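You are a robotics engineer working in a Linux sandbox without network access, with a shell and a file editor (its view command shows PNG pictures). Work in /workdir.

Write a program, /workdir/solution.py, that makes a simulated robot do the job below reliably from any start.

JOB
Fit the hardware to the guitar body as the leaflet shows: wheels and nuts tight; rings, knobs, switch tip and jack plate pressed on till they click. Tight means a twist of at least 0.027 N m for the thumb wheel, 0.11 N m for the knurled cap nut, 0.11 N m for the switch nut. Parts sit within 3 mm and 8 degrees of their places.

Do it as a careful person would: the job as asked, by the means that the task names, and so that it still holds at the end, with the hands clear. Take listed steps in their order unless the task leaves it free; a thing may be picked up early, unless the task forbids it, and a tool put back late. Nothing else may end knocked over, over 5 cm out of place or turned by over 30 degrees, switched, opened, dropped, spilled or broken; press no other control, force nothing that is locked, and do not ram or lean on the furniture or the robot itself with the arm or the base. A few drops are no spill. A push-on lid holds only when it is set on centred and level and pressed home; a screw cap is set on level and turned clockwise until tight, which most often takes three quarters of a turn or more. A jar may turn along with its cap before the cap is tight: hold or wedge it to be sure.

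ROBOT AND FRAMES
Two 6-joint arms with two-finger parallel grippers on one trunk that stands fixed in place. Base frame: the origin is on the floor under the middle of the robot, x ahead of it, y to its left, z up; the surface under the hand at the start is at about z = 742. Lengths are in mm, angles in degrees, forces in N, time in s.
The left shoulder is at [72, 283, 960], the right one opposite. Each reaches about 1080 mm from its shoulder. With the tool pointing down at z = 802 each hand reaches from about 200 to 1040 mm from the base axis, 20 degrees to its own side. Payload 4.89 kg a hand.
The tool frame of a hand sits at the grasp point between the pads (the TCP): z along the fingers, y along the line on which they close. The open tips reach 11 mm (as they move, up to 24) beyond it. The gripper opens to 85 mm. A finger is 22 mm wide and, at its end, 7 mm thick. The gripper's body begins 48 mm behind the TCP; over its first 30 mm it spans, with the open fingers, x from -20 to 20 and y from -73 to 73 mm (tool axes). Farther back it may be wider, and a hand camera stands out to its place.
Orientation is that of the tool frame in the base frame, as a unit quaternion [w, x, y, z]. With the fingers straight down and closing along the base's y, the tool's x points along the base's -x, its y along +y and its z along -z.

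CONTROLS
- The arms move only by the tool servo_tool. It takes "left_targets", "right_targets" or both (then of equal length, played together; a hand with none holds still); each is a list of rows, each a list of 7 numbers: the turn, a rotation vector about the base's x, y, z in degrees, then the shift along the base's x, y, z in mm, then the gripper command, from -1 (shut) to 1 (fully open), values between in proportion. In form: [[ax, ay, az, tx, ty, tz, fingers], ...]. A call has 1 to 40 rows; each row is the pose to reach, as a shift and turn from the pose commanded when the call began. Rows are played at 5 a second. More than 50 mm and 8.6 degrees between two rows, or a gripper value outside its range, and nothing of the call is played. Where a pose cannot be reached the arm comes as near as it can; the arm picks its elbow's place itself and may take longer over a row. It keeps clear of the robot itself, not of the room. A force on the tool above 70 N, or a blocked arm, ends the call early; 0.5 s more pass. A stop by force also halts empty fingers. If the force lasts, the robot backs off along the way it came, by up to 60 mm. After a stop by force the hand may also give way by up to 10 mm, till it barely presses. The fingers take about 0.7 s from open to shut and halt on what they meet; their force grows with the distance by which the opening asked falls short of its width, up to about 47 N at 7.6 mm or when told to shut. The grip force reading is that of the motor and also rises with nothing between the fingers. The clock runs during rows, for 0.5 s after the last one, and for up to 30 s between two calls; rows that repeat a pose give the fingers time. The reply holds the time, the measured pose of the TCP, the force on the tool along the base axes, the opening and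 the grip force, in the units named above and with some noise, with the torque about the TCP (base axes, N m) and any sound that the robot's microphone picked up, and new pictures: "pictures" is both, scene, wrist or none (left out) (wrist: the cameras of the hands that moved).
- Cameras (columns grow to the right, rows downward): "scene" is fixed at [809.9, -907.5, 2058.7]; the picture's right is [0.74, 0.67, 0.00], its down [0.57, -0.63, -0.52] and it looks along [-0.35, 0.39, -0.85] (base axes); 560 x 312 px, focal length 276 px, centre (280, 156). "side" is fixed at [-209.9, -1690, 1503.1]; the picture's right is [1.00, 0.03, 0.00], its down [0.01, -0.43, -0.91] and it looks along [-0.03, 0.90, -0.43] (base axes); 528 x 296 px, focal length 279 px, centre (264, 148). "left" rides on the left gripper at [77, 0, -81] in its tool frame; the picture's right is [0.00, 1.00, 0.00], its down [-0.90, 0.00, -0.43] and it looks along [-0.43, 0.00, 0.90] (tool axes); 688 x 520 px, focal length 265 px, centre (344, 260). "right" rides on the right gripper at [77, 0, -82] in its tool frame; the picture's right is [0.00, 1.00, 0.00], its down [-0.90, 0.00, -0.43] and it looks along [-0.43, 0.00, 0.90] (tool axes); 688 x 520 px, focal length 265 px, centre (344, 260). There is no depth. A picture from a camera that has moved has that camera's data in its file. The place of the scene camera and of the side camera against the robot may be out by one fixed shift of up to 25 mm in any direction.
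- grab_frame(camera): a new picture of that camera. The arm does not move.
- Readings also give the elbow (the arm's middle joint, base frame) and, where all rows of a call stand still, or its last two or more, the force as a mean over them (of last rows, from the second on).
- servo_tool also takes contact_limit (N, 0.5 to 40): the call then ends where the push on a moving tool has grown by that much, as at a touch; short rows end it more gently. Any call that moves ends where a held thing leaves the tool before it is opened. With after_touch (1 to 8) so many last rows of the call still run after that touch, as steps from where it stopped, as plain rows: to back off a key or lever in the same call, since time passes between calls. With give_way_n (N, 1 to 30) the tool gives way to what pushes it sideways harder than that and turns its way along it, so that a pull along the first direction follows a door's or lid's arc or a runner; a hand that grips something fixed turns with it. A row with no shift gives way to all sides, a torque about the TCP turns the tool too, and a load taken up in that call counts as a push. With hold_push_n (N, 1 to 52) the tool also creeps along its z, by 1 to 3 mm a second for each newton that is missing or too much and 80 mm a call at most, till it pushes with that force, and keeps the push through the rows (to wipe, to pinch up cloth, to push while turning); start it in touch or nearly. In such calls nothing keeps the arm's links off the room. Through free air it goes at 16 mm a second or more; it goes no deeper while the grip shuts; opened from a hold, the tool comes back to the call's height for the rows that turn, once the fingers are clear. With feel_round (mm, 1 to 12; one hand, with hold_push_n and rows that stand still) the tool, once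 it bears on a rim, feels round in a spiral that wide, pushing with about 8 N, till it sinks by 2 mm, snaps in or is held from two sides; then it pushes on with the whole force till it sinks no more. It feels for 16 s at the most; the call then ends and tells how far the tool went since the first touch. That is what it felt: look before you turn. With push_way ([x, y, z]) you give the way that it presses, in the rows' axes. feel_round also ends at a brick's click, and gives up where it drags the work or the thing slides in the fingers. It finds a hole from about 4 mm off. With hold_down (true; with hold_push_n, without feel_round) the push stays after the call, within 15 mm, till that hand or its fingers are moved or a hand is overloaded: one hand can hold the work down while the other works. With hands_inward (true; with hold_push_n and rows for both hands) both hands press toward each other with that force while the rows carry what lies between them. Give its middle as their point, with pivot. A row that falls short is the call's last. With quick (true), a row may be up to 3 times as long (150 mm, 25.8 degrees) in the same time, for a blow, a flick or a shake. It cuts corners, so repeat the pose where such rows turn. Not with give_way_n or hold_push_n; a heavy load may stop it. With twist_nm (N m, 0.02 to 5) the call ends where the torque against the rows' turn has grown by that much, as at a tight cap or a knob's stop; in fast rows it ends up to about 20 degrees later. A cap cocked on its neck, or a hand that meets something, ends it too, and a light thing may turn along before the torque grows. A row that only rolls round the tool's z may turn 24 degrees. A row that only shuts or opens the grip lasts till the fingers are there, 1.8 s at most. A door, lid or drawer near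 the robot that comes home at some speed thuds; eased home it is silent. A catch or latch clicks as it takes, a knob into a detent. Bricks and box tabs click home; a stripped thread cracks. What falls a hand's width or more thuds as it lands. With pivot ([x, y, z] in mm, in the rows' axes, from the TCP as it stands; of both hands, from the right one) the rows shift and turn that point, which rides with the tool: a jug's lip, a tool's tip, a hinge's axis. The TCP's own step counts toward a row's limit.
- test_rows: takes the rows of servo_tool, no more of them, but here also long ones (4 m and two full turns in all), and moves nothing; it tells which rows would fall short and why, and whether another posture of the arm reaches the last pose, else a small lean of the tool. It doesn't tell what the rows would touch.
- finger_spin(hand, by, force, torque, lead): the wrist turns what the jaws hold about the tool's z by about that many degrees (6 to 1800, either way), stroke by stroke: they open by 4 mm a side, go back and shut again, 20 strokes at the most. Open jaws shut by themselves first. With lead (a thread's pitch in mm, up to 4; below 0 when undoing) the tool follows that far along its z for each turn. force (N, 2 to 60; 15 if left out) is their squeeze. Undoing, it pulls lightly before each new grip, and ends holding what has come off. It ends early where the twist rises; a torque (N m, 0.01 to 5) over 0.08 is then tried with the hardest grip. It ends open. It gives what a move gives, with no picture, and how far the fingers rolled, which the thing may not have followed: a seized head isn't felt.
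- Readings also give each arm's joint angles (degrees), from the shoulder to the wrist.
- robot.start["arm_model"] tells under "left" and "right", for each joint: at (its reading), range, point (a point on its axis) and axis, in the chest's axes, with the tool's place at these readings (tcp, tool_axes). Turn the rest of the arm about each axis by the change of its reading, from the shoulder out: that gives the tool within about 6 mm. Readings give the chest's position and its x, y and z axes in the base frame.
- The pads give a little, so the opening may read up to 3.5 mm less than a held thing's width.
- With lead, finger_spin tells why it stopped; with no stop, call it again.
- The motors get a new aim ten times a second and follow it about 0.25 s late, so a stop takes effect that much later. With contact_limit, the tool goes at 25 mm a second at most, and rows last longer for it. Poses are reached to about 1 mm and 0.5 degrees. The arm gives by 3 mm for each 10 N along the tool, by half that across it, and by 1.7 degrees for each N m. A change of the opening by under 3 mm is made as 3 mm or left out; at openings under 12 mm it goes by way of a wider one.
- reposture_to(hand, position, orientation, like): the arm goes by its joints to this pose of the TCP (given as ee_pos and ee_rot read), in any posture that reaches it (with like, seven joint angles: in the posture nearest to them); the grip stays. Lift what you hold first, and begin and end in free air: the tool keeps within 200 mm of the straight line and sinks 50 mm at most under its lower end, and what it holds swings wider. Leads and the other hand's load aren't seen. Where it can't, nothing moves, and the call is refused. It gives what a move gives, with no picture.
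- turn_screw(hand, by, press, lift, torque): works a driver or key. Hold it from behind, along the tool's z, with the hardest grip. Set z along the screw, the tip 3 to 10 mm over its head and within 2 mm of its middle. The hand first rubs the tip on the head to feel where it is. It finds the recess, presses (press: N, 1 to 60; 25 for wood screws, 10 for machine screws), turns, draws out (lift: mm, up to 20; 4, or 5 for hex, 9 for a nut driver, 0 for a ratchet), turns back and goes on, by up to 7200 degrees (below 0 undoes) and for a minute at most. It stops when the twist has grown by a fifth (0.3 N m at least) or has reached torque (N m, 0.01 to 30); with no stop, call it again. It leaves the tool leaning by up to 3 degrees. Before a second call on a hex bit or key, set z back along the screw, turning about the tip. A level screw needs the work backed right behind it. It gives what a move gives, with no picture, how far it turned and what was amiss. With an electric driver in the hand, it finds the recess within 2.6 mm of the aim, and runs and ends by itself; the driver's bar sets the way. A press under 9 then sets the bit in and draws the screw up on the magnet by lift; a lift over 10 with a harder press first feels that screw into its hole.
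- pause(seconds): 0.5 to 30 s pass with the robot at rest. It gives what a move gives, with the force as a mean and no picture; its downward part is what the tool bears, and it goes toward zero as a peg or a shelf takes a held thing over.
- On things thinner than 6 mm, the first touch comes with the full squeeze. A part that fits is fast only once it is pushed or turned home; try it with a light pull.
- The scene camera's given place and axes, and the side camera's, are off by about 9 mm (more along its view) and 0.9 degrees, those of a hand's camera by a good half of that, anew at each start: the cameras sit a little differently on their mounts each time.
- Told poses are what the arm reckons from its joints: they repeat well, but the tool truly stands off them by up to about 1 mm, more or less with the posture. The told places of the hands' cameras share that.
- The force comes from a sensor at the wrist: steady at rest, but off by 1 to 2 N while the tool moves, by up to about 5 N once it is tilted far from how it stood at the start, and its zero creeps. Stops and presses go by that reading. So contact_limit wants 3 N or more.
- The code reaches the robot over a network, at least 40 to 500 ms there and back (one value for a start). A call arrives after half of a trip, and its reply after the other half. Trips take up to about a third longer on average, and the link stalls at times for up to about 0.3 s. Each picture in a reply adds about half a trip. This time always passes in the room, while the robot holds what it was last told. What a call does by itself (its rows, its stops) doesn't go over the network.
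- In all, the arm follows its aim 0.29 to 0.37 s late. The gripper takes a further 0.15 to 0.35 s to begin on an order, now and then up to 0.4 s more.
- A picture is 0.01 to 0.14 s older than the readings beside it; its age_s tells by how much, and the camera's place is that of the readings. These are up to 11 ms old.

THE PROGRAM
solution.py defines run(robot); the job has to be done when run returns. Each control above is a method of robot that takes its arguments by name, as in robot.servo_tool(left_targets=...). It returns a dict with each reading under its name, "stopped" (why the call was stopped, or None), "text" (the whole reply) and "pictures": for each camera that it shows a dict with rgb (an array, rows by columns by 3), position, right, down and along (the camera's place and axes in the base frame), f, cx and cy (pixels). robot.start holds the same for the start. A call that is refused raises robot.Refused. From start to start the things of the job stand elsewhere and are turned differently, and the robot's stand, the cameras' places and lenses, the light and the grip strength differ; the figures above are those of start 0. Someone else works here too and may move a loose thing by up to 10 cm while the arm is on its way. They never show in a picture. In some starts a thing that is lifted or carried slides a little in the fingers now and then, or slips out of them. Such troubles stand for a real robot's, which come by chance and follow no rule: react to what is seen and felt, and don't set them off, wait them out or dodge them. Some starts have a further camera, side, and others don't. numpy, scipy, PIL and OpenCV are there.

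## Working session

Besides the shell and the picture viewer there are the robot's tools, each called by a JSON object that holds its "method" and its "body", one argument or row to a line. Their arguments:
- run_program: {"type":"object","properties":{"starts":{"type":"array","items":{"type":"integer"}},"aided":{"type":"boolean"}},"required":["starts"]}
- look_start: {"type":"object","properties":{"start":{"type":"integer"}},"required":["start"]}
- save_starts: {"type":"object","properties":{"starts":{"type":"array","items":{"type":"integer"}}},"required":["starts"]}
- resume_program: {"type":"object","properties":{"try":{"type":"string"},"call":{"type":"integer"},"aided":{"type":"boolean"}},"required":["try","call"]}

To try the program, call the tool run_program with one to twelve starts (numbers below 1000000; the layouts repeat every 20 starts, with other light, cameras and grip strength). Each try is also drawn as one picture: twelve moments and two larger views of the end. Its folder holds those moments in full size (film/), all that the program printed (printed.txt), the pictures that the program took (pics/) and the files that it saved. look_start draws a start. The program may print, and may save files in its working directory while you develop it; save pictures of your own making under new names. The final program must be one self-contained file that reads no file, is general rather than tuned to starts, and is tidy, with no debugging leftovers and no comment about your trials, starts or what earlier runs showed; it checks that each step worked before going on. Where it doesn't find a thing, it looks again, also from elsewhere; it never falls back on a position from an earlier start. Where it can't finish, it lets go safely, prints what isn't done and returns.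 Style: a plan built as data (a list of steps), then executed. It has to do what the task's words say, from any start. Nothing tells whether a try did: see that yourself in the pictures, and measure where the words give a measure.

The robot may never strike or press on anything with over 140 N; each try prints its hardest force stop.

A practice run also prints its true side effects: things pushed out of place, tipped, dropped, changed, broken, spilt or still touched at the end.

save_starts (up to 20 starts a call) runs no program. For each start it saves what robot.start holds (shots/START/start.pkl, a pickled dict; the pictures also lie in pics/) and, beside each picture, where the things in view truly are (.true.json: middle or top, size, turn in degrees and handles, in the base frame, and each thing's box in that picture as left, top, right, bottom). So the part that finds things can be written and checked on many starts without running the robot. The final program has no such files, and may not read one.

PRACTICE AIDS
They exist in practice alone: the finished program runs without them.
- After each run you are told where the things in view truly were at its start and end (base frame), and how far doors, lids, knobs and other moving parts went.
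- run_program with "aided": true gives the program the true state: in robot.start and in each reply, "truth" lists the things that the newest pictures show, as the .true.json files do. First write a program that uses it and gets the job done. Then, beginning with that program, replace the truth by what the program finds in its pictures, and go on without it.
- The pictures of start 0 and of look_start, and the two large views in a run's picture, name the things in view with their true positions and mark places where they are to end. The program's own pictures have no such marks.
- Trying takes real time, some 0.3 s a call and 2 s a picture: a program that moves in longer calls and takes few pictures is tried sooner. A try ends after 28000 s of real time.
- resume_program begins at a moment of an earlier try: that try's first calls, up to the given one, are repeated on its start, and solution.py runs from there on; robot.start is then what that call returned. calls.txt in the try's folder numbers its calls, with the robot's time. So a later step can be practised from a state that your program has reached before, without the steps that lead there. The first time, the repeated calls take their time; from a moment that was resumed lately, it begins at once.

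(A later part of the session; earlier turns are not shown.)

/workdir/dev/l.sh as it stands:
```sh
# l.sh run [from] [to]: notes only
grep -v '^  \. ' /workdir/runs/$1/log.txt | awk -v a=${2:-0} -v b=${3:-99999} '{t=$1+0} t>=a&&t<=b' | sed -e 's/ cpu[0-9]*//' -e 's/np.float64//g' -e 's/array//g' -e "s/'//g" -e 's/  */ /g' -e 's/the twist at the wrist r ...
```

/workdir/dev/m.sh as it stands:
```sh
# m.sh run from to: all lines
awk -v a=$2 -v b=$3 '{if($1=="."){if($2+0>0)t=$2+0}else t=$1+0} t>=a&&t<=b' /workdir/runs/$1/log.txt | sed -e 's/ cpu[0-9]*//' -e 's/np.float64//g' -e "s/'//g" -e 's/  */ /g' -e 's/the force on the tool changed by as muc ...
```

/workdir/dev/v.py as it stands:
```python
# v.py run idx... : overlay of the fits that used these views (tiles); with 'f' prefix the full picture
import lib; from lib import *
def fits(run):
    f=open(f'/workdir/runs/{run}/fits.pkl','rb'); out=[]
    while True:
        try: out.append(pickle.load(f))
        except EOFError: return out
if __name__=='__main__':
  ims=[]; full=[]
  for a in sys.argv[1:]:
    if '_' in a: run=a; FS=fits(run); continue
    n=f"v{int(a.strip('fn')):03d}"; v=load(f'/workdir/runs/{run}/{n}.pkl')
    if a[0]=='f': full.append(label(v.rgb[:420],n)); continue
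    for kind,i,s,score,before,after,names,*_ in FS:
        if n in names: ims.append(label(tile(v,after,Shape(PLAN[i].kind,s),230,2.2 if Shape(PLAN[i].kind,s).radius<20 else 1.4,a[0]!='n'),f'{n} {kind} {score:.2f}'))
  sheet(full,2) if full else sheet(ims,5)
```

View /tmp/a.png

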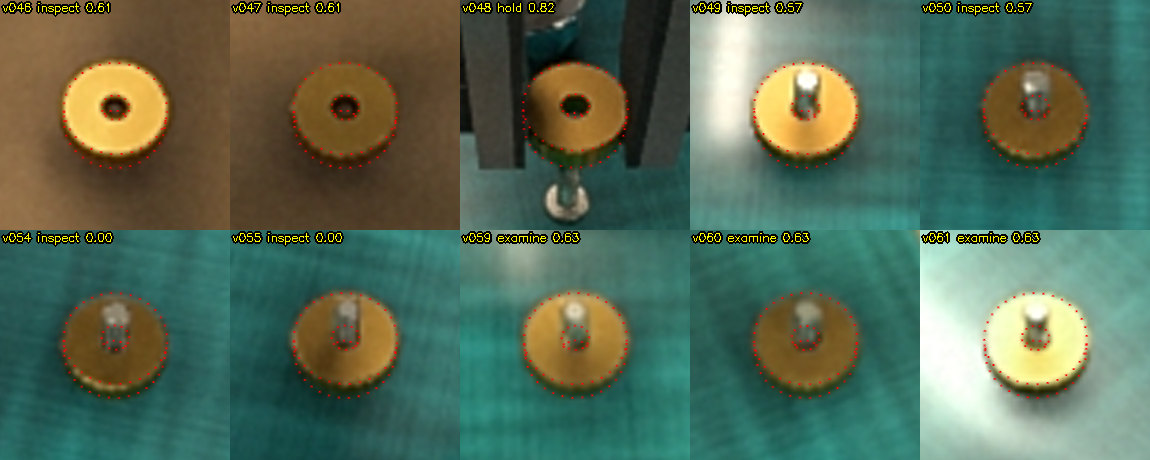

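```bash
cd /workdir && sh dev/l.sh 014_start0 190 1420 140 | grep -v "others\|STEP\|leads" | sed -e 's/ \[v0[0-9, v]*\]//' -e 's/lean 0.0 //' -e 's/([a-z ]*, (/(/'
```

```text
195s inspect tailpiece 0.59 d [ 0.8 0.07 -0.29] ([-0.5, 0.9, 0.8]), 0)
203s took tailpiece 17.2 17.367 1.372 True [ 0.15 0.07 -0.06]
208s body [ 0.37 -0.05 0.22 -0.02 -0.02 -0.03] 0.701
208s hold tailpiece 0.61 d [ 0.39 0.02 -0.2 ] lean 0.5 [-0.35 0.2 -0.38] ([-0.5, 0.6, 0.7]), 0)
211s over [ 0.34 0.43 -0.07]
214s down 3.759 18 3.5 3.5
226s inspect tailpiece 0.61 d [-0.1 0.18 0.59] ([-0.5, 0.9, -0.6]), 0)
226s misfit tailpiece 0.212 0.591 0.045
237s inspect thumb wheel 0.64 d [-0.55 0.37 0.49] ([ 0.3, 0.2, -0.5]), 0)
246s took thumb wheel 16.0 15.342 0.087 True [-0.05 -0.39 0.39]
258s body [-0.51 0.07 -0.02 0.04 -0.03 -0.01] 0.802
258s hold thumb wheel 0.82 d [-0.04 0.03 -0.32] lean 1.3 [ 0.01 0.32 -1.45] ([ 0.4, 0.5, -0.6]), 0)
260s over [ 0.22 0.11 -0.37]
263s down 5.372 16.6 5 2.2
325s spin 939.0 True 4.026 TW 
338s spin 1.0 True 4.129 TW 
348s inspect thumb wheel 0.44 d [-0.09 0.02 0.99] ([-0.2, 0.1, -1.2]), 0)
348s misfit thumb wheel 0.098 0.988 0.082
356s inspect thumb wheel 0.63 d [-0.84 0.6 0.36] ([ 0.6, -0.4, -0.3]), 0)
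365s took thumb wheel 16.0 15.241 0.007 True [ 0.12 -0.16 -0.33]
373s body [-0.31 0.11 -0.3 0.01 -0. -0. ] 0.765
373s hold thumb wheel 0.83 d [-0.07 0.16 0.13] lean 0.8 [-0.15 -0.13 -0.6 ] ([ 0.2, 0.5, -1.2]), 0)
376s over [ 0.28 -0.1 -0.47]
379s down 4.958 16.6 5 2.2
442s spin 904.0 True 4.024 TW 
455s spin 1.0 True 4.128 TW 
464s inspect thumb wheel 0.55 d [ 0.02 -0.14 0.9 ] ([ 0.2, -0.3, -0.8]), 0)
464s misfit thumb wheel 0.142 0.898 0.089
477s inspect bridge 0.56 d [0.61 0.2 0.22] ([-0.4, 0.5, -0.3]), 0)
486s took bridge 11.6 11.578 1.385 True [-0.6 -0.25 0.25]
492s body [ 0.49 -0.39 0.09 -0.03 0. 0.11] 0.736
492s hold bridge 0.66 d [ 0.13 0.01 -0.38] lean 0.5 [-0.2 0.38 0.7 ] ([-0.8, 0.7, -0.8]), 1)
494s over [ 0.2 -0.06 -0.36]
497s down 8.578 16.6 7.2 7.2
500s pushed 8.474
506s felt 8.575 [ 1.41 -0.19]
518s inspect bridge 0.57 d [-0.38 -0.22 0.45] ([-0.3, 1. , -0.4]), 0)
518s misfit bridge 0.443 0.449 0.062
530s inspect cap nut 0.57 d [-0.41 0.49 0.47] ([-0.4, 0. , 0.4]), 0)
538s took cap nut 14.8 13.998 0.318 True [ 0.17 0.54 -0.02]
547s body [-1.02 -0.08 0.02 0.01 0. 0.12] 0.751
547s hold cap nut 0.75 d [-0.05 0.12 -0.15] lean 1.4 [-0.02 0.15 -0.95] ([-0.1, 0.7, 0.3]), 1)
549s over [-0.44 0.2 0.14]
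551s down 17.535 18 17.5 10.1
616s spin 1080.0 False 14.118 None 
675s spin 698.0 True 11.014 TW 
687s spin 0.0 True 10.496 TW 
697s inspect cap nut 0.60 d [-0.43 0.13 1.24] ([ 0.2, 0.6, -0.1]), 0)
697s misfit cap nut 0.444 1.241 0.075
705s inspect cap nut 0.64 d [-0.88 0.47 0.62] ([ 0. , -0.4, 0.2]), 0)
714s took cap nut 14.8 13.995 0.146 True [-0.51 0.1 -0.22]
723s body [-0.3 0.49 0.02 0.02 -0. 0.06] 0.755
723s hold cap nut 0.76 d [-0.21 0.46 0.14] lean 0.6 [-0.45 -0.14 -0.52] ([-0.3, -0.2, -0.4]), 0)
725s over [-0.37 -0.05 -0.17]
727s down 17.343 18 17.5 10.1
792s spin 1080.0 False 12.987 None 
851s spin 688.0 True 9.675 TW 
864s spin 0.0 True 9.777 TW 
873s inspect cap nut 0.65 d [-0.21 -0.19 0.82] ([ 0.4, -0.2, 0.3]), 0)
873s misfit cap nut 0.28 0.816 0.094
886s inspect silver pickup 0.69 d [-1.07 -0.26 -1.2 ] lean 26.5 ([-0.5, 0.3, 0.5]), 26)
894s took silver pickup 36.8 36.664 1.379 True [-0.06 -0.44 -0.21]
904s body [ 0.57 -0.45 -0.11 -0.03 0.02 0.08] 0.666
904s hold silver pickup 0.65 d [0.42 0.03 1.23] lean 0.8 [-0.56 -1.23 0.62] ([-0.8, 0.2, -0.6]), 2)
906s over [-0.36 0.1 -0.2 ]
910s down -14.517 0 -16 -16
912s pushed -14.723
926s felt -15.455 [-8.46 -0.7 ]
937s inspect silver pickup 0.31 d [ 1.31 -0.75 0.66] ([4. , 0.8, 0.1]), 0)
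937s TROUBLE the silver pickup does not sit on its place
969s examine silver pickup 0.68 d [0. 0. 0.] ([-0.9, 0.3, 0.4]), 0)
976s inspect silver pickup 0.48 d [-0.04 -0.09 0.27] ([-0.8, 0.4, 0.1]), 0)
984s took silver pickup 36.8 36.664 1.895 True [-0.17 0.26 -0.18]
988s body [ 0.78 -0.33 0.15 0.01 -0.01 -0.16] 0.255
988s body [-1.03 -0.92 0.08 0.04 0.04 -0.06] 0.62
988s hold silver pickup 0.68 d [-0.39 -0.03 -0.1 ] lean 0.2 [0.38 0.11 0.04] ([ 0.1, 0. , -0.6]), 0)
990s over [ 0.27 -0.32 0.05]
992s down -0.166 0 -16 -16
994s pushed -15.298
1008s inspect silver pickup 0.47 d [-0.06 -0.28 0.94] ([-0.7, 0.2, -0.3]), 0)
1008s misfit silver pickup 0.281 0.936 0.051
1016s inspect black pickup 0.70 d [ 0.38 -0.27 -0.49] ([-0.9, 0.4, 0.6]), 0)
1025s took black pickup 17.2 17.367 0.59 True [-0.3 0.17 -0.36]
1034s body [-0.03 -0.05 -0.21 -0.01 0.02 0.02] 0.69
1034s hold black pickup 0.67 d [ 0.26 0.02 -1.02] lean 0.6 [-0.39 1.02 0.61] ([-1.1, 0.6, 1.2]), 0)
1036s over [ 0.27 -0.03 0.12]
1040s down -14.948 0 -16 -16
1042s pushed -14.947
1052s felt -15.261 [1.14 1.52]
1064s inspect black pickup 0.53 d [-1.84 0.61 0.55] ([0.1, 1.1, 0.4]), 0)
1064s misfit black pickup 1.937 0.551 0.063
1072s inspect white pickup 0.77 d [-0. -0.02 -0.3 ] ([ 0. , -0.2, -0.7]), 0)
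1080s took white pickup 17.2 17.367 1.329 True [0.03 0.02 0.01]
1093s body [-1.7 0.87 0.07 0.01 -0.03 -0.49] 0.593
1093s hold white pickup 0.84 d [ 0.03 0. -0.32] lean 0.3 [-0.04 0.32 0.04] ([-0.4, 0.2, -0.5]), 1)
1095s over [-0.14 0.21 -0.22]
1099s down -14.49 0 -16 -16
1102s pushed -14.697
1110s felt -14.385 [0.46 0.23]
1121s inspect white pickup 0.58 d [-0.44 -0.11 0.9 ] ([-0.6, 1. , 0. ]), 0)
1121s misfit white pickup 0.455 0.899 0.047
1129s inspect wide ring 0.73 d [ 1.1 0.26 -0.2 ] ([-0.2, 0.7, 0.2]), 0)
1137s took wide ring 48.4 48.242 4.72 True [-0.35 0.65 0.33]
1145s body [-0.29 0.27 -0.02 -0.01 0. -0.41] 0.676
1145s hold wide ring 0.72 d [ 0.31 0.02 -0.86] lean 0.8 [-0.28 0.86 -0.63] ([-0.5, 0. , 0.7]), 0)
1147s over [ 0.12 -0.39 -0.13]
1149s down 4.742 10 2 0
1161s press top 12 [-0.56 -0.01 -2.01] 
1164s press top 22 [-0.55 -0.11 -1.81] 
1166s press top 32 [-0.65 -0.11 -1.81] 
1168s press top 42 [-0.49 0.59 -0.81] snap
1178s inspect wide ring [v100, v101] 0.66 d [ 0.12 0.04 -0.39] ([-0.6, 0.8, 0.8]), 0)
1178s misfit wide ring 0.131 -0.386 0.037
1186s inspect narrow ring [v102, v103] 0.75 d [ 1.1 0.18 -0.15] ([-0.5, 0.5, 0.2]), 0)
1195s took narrow ring 28.8 28.945 4.719 True [-0.1 -0.28 0.42]
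1204s body [-0.12 -0.07 -0. -0. 0.02 0. ] 0.66
1204s hold narrow ring [v104] 0.79 d [ 0.43 0.02 -1.08] lean 0.7 [-0.39 1.08 -0.74] ([-1.1, 0.5, 0.9]), 0)
1206s over [-0.25 0.09 0.17]
1209s down 0.699 10 2 0
1211s press 12 0.388 
1214s press 19 -0.545 
1216s press 26 -0.543 
1230s press top 12 [-0.12 -0.51 -1.01] 
1233s press top 22 [-0.12 -0.61 -0.91] snap
1243s inspect narrow ring [v105, v106] 0.66 d [-0. -0.05 -0.21] ([-0.4, 0.7, 0.6]), 0)
1243s misfit narrow ring 0.046 -0.212 0.049
1251s inspect narrow ring [v107, v108] 0.72 d [ 1.09 0.03 -0.03] ([-0.2, -0.1, 0.1]), 0)
1259s took narrow ring 28.8 28.945 4.72 True [ 0.02 -0.13 0.25]
1268s body [-0.07 -0.04 0.12 0.02 -0.02 -0.04] 0.609
1268s hold narrow ring [v109] 0.77 d [ 0.54 0.03 -1.11] lean 1.2 [-0.49 1.11 -1.09] ([-0.9, 0.6, 0.4]), 1)
1270s over [-0.44 0.06 0.14]
1273s down 0.618 10 2 0
1275s press 12 0.413 
1278s press 19 0.309 
1280s press 26 -0.624 snap
1293s inspect narrow ring [v110, v111] 0.63 d [ 0.14 -0.03 -0.12] ([-0.3, 0.8, 0.5]), 0)
1293s misfit narrow ring 0.141 -0.115 0.049
1307s inspect jack plate [v112, v113] 0.65 d [ 0.23 0.22 -0.75] ([0.3, 0. , 0. ]), 0)
1315s took jack plate 22.0 32.804 19.853 True [-0.35 0.23 -0.38]
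1315s TROUBLE the hand did not get hold of the jack plate
1350s examine jack plate [v117, v118, v119] 0.69 d [0. 0. 0.] ([ 0.4, -0.1, -0.3]), 0)
1358s inspect jack plate [v120, v121] 0.64 d [ 0.3 0.07 -0.36] ([ 0.1, -0.1, 0.1]), 0)
1366s took jack plate 22.0 32.804 19.835 True [-0.28 -0.02 -0.29]
1366s TROUBLE the hand did not get hold of the jack plate
1401s examine jack plate [v125, v126, v127] 0.66 d [0. 0. 0.] ([ 0.2, 0. , -0.6]), 0)
1410s inspect jack plate [v128, v129] 0.63 d [ 0.35 0.12 -0.46] ([-0.1, -0.1, -0.1]), 0)
1418s took jack plate 22.0 32.804 19.837 True [-0.14 -0.14 0.04]
1418s TROUBLE the hand did not get hold of the jack plate
```

```bash
cd /workdir && sh dev/l.sh 014_start2 190 1500 140 | grep -v "others\|STEP" | sed -e 's/lean 0.0 //' -e 's/([a-z ]*, (/(/'
```

```text
201s leads [((0.73), jack plate, ([ -57., -414., -4.])), ((0.7), jack plate, ([ -57., -414., -4.])), ((0.52), jack plate, ([ 178., -174., 43
218s examine jack plate [v043, v044, v045] 0.72 d [0. 0. 0.] ([ 0. , 0.9, -0.3]), 0)
230s inspect tailpiece [v046, v047] 0.58 d [-0.12 -0.18 0.32] ([-0.3, 1. , 0. ]), 0)
238s took tailpiece 16.3 16.658 1.325 True [-0.26 0.13 -0.58]
244s body [-0.23 0.42 0.38 -0.03 -0.03 -0.05] 0.649
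244s hold tailpiece [v048] 0.54 d [-0.3 -0. -0.31] [ 0.31 0.31 -0.19] ([-0.1, 0.5, 0. ]), 0)
246s over [ 0.12 0.28 -0.37]
249s down 4.323 18 3.5 3.5
261s inspect tailpiece [v049, v050] 0.52 d [-0.18 0.01 0.65] ([-0.4, 0.7, -0.2]), 0)
261s misfit tailpiece 0.182 0.654 0.072
272s inspect thumb wheel [v051, v052] 0.70 d [0.43 0.06 0.12] ([ 0.1, 1.1, -0.4]), 0)
281s took thumb wheel 15.7 14.899 0.084 True [0.12 0.4 0.66]
293s body [ 0.36 -0.57 -0.17 -0. -0.02 0.1 ] 0.737
293s hold thumb wheel [v053] 0.89 d [ 0. -0.09 -0.16] lean 1.2 [ 0.15 0.16 -1.35] ([-0.4, 0.6, -0.4]), 0)
295s over [-0.14 0.41 -0.3 ]
298s down 5.769 16.6 5 2.2
364s spin 1080.0 False 2.747 None 
388s spin 65.0 True 2.317 TW 
401s spin 1.0 True 2.212 TW 
410s inspect thumb wheel [v054, v055] 0.61 d [-0.92 0.05 1.09] ([0.4, 0.6, 0.1]), 0)
410s misfit thumb wheel 0.922 1.086 0.071
419s inspect thumb wheel [v056, v057] 0.67 d [0.3 0.11 0.04] ([ 0.4, 0.2, -0.3]), 0)
427s took thumb wheel 15.2 14.841 0.281 True [ 0.07 -0.14 -0.14]
430s TROUBLE the right hand was stopped on its way: stopped in row 4 (right hand): the held thing left the tool; the commanded pose is now t
443s leads [((0.7), thumb wheel, ([-128., -269., 4.])), ((0.42), thumb wheel, ([-204., -144., -6.])), ((0.42), thumb wheel, ([-158., -76., 8
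461s examine thumb wheel [v061, v062, v063] 0.77 d [0. 0. 0.] ([0.6, 1. , 0.1]), 0)
472s inspect thumb wheel [v064, v065] 0.69 d [ 0.08 0.47 -0.08] ([0.5, 0.6, 0.2]), 0)
480s took thumb wheel 15.7 14.447 0.509 True [ 0.02 0.43 -0.12]
489s body [-0.59 -0.15 -0.14 -0.01 0.01 0.18] 0.734
489s hold thumb wheel [v066] 0.82 d [ 0.03 -0.08 -0.03] lean 1.3 [ 0.13 0.03 -1.12] ([ 0. , 0.9, -0.1]), 0)
491s over [ 0.11 0.01 -0.02]
494s down 5.253 16.6 5 2.2
559s spin 1080.0 False 4.392 None 
583s spin 75.0 True 4.286 TW 
596s spin 1.0 True 4.179 TW 
606s inspect thumb wheel [v067, v068] 0.61 d [-0.47 -0.2 1.21] ([0.3, 1.1, 0.1]), 0)
606s misfit thumb wheel 0.508 1.213 0.082
618s inspect bridge [v069, v070] 0.54 d [-0.18 0.22 0.71] ([-0.3, 0. , -1. ]), 0)
626s took bridge 11.2 11.105 1.343 True [-0.12 0.28 -0.21]
632s body [-0.45 0.45 0.05 0.01 -0. 0.04] 0.673
632s hold bridge [v071] 0.62 d [-0.43 -0. 0.55] lean 1.8 [ 0.29 -0.55 1.51] ([ 0.1, 0.2, -0.8]), 1)
635s over [-0.22 -0.29 -0.51]
636s down 16.055 16.6 7.2 7.2
639s pushed 9.463
645s felt 8.924 [0.57 0.04]
656s inspect bridge [v072, v073] 0.57 d [-0.38 -0.24 0.73] ([ 0.5, 0.1, -0.1]), 0)
656s misfit bridge 0.453 0.733 0.075
669s inspect cap nut [v074, v075] 0.53 d [0.14 0.12 0.69] ([0.2, 0.2, 0. ]), 0)
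676s took cap nut 14.1 13.411 0.193 True [ 0.1 0.11 -0.24]
686s body [-0.35 -0.59 0.25 -0. 0. 0.22] 0.771
686s hold cap nut [v076] 0.64 d [-0.07 0.17 -0.17] lean 0.3 [-0.21 0.17 0.22] ([-0.2, 0.3, 0.2]), 0)
688s over [ 0.09 -0.47 -0.07]
689s down 18.801 18 17.5 10.1
692s pushed 18.693
697s felt 18.479 [0.51 1.2 ]
763s spin 1080.0 False 16.432 None 
828s spin 960.0 False 14.163 None 
854s spin 78.0 False 17.73 the grip shut on nothing 
858s TROUBLE the cap nut did not come tight
871s inspect cap nut [v077, v078] 0.66 d [ 0.23 0.57 -5.63] ([-0.2, 0.3, 0.3]), 0)
871s TROUBLE the cap nut is not where it was
884s leads [((0.59), cap nut, ([ 2., 86., 46.])), ((0.44), cap nut, ([ 30., 165., 7.])), ((0.42), cap nut, ([-82., 140., 46.])), ((0.37), ca
903s examine cap nut [v082, v083, v084] 0.45 d [0. 0. 0.] lean 121.2 ([ -8.9, -40.3, 26.6]), 0)
920s examine cap nut [v085, v086, v087] 0.51 d [0. 0. 0.] lean 33.5 ([ 47.9, -55.2, 7.8]), 0)
932s inspect cap nut [v088, v089] 0.37 d [ 0.03 -0.72 -0.01] lean 31.2 ([ 48.4, -55.2, 7.7]), 0)
932s TROUBLE the cap nut is not where it was
944s leads [((0.57), cap nut, ([18., 87., 45.])), ((0.51), cap nut, ([ 7., 87., 47.])), ((0.5), cap nut, ([-84., 140., 37.])), ((0.47), cap 
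962s examine cap nut [v093, v094, v095] 0.35 d [0. 0. 0.] lean 90.0 ([-1.2, -0.9, 3.9]), 0)
979s examine cap nut [v096, v097, v098] 0.52 d [0. 0. 0.] lean 29.8 ([ 46.2, -56.3, 8.1]), 0)
992s inspect cap nut [v099, v100] 0.46 d [-0.72 0.54 0.61] lean 30.6 ([ 46.9, -56.8, 7.6]), 0)
1002s took cap nut 0.0 13.601 57.647 False [-0.09 -0.2 -0.08]
1002s TROUBLE the hand did not get hold of the cap nut
1017s leads [((0.58), cap nut, ([12., 86., 46.])), ((0.48), cap nut, ([-84., 139., 37.])), ((0.47), cap nut, ([-150., 83., 5.])), ((0.47), c
1035s examine cap nut [v104, v105, v106] 0.32 d [0. 0. 0.] lean 90.0 ([12. , -1. , -3.9]), 0)
1052s examine cap nut [v107, v108, v109] 0.53 d [0. 0. 0.] lean 27.2 ([ 45.7, -55.5, 8.1]), 0)
1064s inspect cap nut [v110, v111] 0.48 d [0.44 0.08 0.43] lean 30.3 ([ 45.5, -55.7, 7.8]), 0)
1074s took cap nut 0.0 13.37 56.688 False [-0.12 -0.03 0.22]
1074s TROUBLE the hand did not get hold of the cap nut
1090s leads [((0.52), cap nut, ([ 4., 87., 46.])), ((0.5), cap nut, ([-4., 86., 51.])), ((0.45), cap nut, ([-83., 141., 36.])), ((0.44), cap
1108s examine cap nut [v115, v116, v117] 0.50 d [0. 0. 0.] lean 32.4 ([ 47.8, -55.9, 3.8]), 0)
1142s leads [((0.52), cap nut, ([-153., 107., 7.])), ((0.51), cap nut, ([-153., 99., 7.])), ((0.51), cap nut, ([-198., 253., -7.])), ((0.49)
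1164s examine cap nut [v123, v124, v125] 0.33 d [0. 0. 0.] lean 90.0 ([114.8, -5.5, 46. ]), 0)
1182s examine cap nut [v126, v127, v128] 0.38 d [0. 0. 0.] lean 67.9 ([116.1, 5.2, 36.6]), 0)
1200s examine cap nut [v129, v130, v131] 0.33 d [0. 0. 0.] lean 90.0 ([12.9, -5.2, 9. ]), 0)
1218s examine cap nut [v132, v133, v134] 0.26 d [0. 0. 0.] lean 116.6 ([116.9, -27. , 37.4]), 0)
1235s leads [((0.56), cap nut, ([-197., 262., -6.])), ((0.56), cap nut, ([123., 384., 3.])), ((0.56), cap nut, ([-197., 243., -5.])), ((0.55
1250s examine cap nut [v140, v141, v142] 0.33 d [0. 0. 0.] lean 90.0 ([12.5, 0.4, 9.8]), 0)
1267s examine cap nut [v143, v144, v145] 0.30 d [0. 0. 0.] lean 90.0 ([ -0.4, -39. , 4.5]), 0)
1284s examine cap nut [v146, v147, v148] 0.32 d [0. 0. 0.] lean 90.0 ([12.3, 18.5, 9.2]), 0)
1302s examine cap nut [v149, v150, v151] 0.34 d [0. 0. 0.] lean 90.0 ([ 12.4, -22.6, 10.3]), 0)
1322s leads [((0.45), cap nut, ([-153., 104., 8.])), ((0.45), cap nut, ([104., -26., 9.])), ((0.42), cap nut, ([-153., 64., 9.])), ((0.42), 
1343s examine cap nut [v157, v158, v159] 0.33 d [0. 0. 0.] lean 90.0 ([111.9, 8.9, 46.3]), 0)
1362s examine cap nut [v160, v161, v162] 0.21 d [0. 0. 0.] lean 90.0 ([-105.2, 46. , -10.4]), 0)
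1380s examine cap nut [v163, v164, v165] 0.34 d [0. 0. 0.] lean 70.8 ([114.7, 26.7, 37.3]), 0)
1398s examine cap nut [v166, v167, v168] 0.48 d [0. 0. 0.] lean 68.4 ([111.1, 3.5, 47.8]), 0)
1413s leads [((0.5), cap nut, ([-210., -242., -6.])), ((0.48), cap nut, ([ 175., -183., 41.])), ((0.45), cap nut, ([-210., -252., -5.])), ((
1430s examine cap nut [v174, v175, v176] 0.26 d [0. 0. 0.] lean 90.0 ([ 97. , -97.5, 15.9]), 0)
1448s examine cap nut [v177, v178, v179] 0.33 d [0. 0. 0.] lean 90.0 ([-96.1, -43.9, 5.5]), 0)
1465s examine cap nut [v180, v181, v182] 0.26 d [0. 0. 0.] lean 90.0 ([ 96.9, -115.6, 17. ]), 0)
1482s examine cap nut [v183, v184, v185] 0.24 d [0. 0. 0.] lean 90.0 ([ 95.8, -30.2, 16.5]), 0)
1499s leads [((0.6), cap nut, ([ 5., 86., 46.])), ((0.45), cap nut, ([-150., 75., 4.])), ((0.45), cap nut, ([ 5., 87., 48.])), ((0.44), cap 
```

```bash
cd /workdir && python3 dev/v.py 014_start2 74 77 85 86 87 82 83 166 167 61; sh dev/m.sh 014_start2 697 858 200 | grep -v " v0"
```

```text
 . 697.0 r [696.4 38.3 836.1] [0.3 -0.7 110.7] F [-0.4 0.2 1.1] M [-0.08 0.08 -0.01] w 14.1 53.8 the right tool went since the first touch: [-1.0, -0.9, -0.2] stopped in row 8 (right hand): it sank an
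697s felt 18.479 [0.51 1.2 ]
 . 763.0 r [695.1 39. 834.2] [1.5 -0.2 -69.5] F [-0.2 -0.4 0. ] M [0.07 -0.01 0. ] w 21.6 0.1 fingers rolled: 1080.0 strokes: 7
763s spin 1080.0 False 16.432 None 
 . 827.5 r [695.2 39.2 832.1] [1.7 -0.6 -129.7] F [-0.1 0.1 -0.2] M [-0.01 0. -0.01] w 21.6 0.0 fingers rolled: 960.0 strokes: 6
828s spin 960.0 False 14.163 None 
 . 854.2 r [694.2 38.9 835.4] [0.8 -1. -32. ] F [-0.3 0. 0.3] M [0. 0. 0.] w 0.0 43.5 fingers rolled: 78.0 strokes: 2 stopped: the grip shut on nothing
854s spin 78.0 False 17.73 the grip shut on nothing 
 . 856.1 r [694.3 38.9 835.4] [0.8 -1. -32. ] F [0.1 0. 0.2] M [0. 0.03 0. ] w 8.0 0.0 
 . 857.8 r [694.2 39. 860.8] [0.9 -1. -32. ] F [-0.1 0. -0.1] M [0. 0. -0.01] w 8.0 0.1 
858s TROUBLE the cap nut did not come tight
858s STEP cap nut
```

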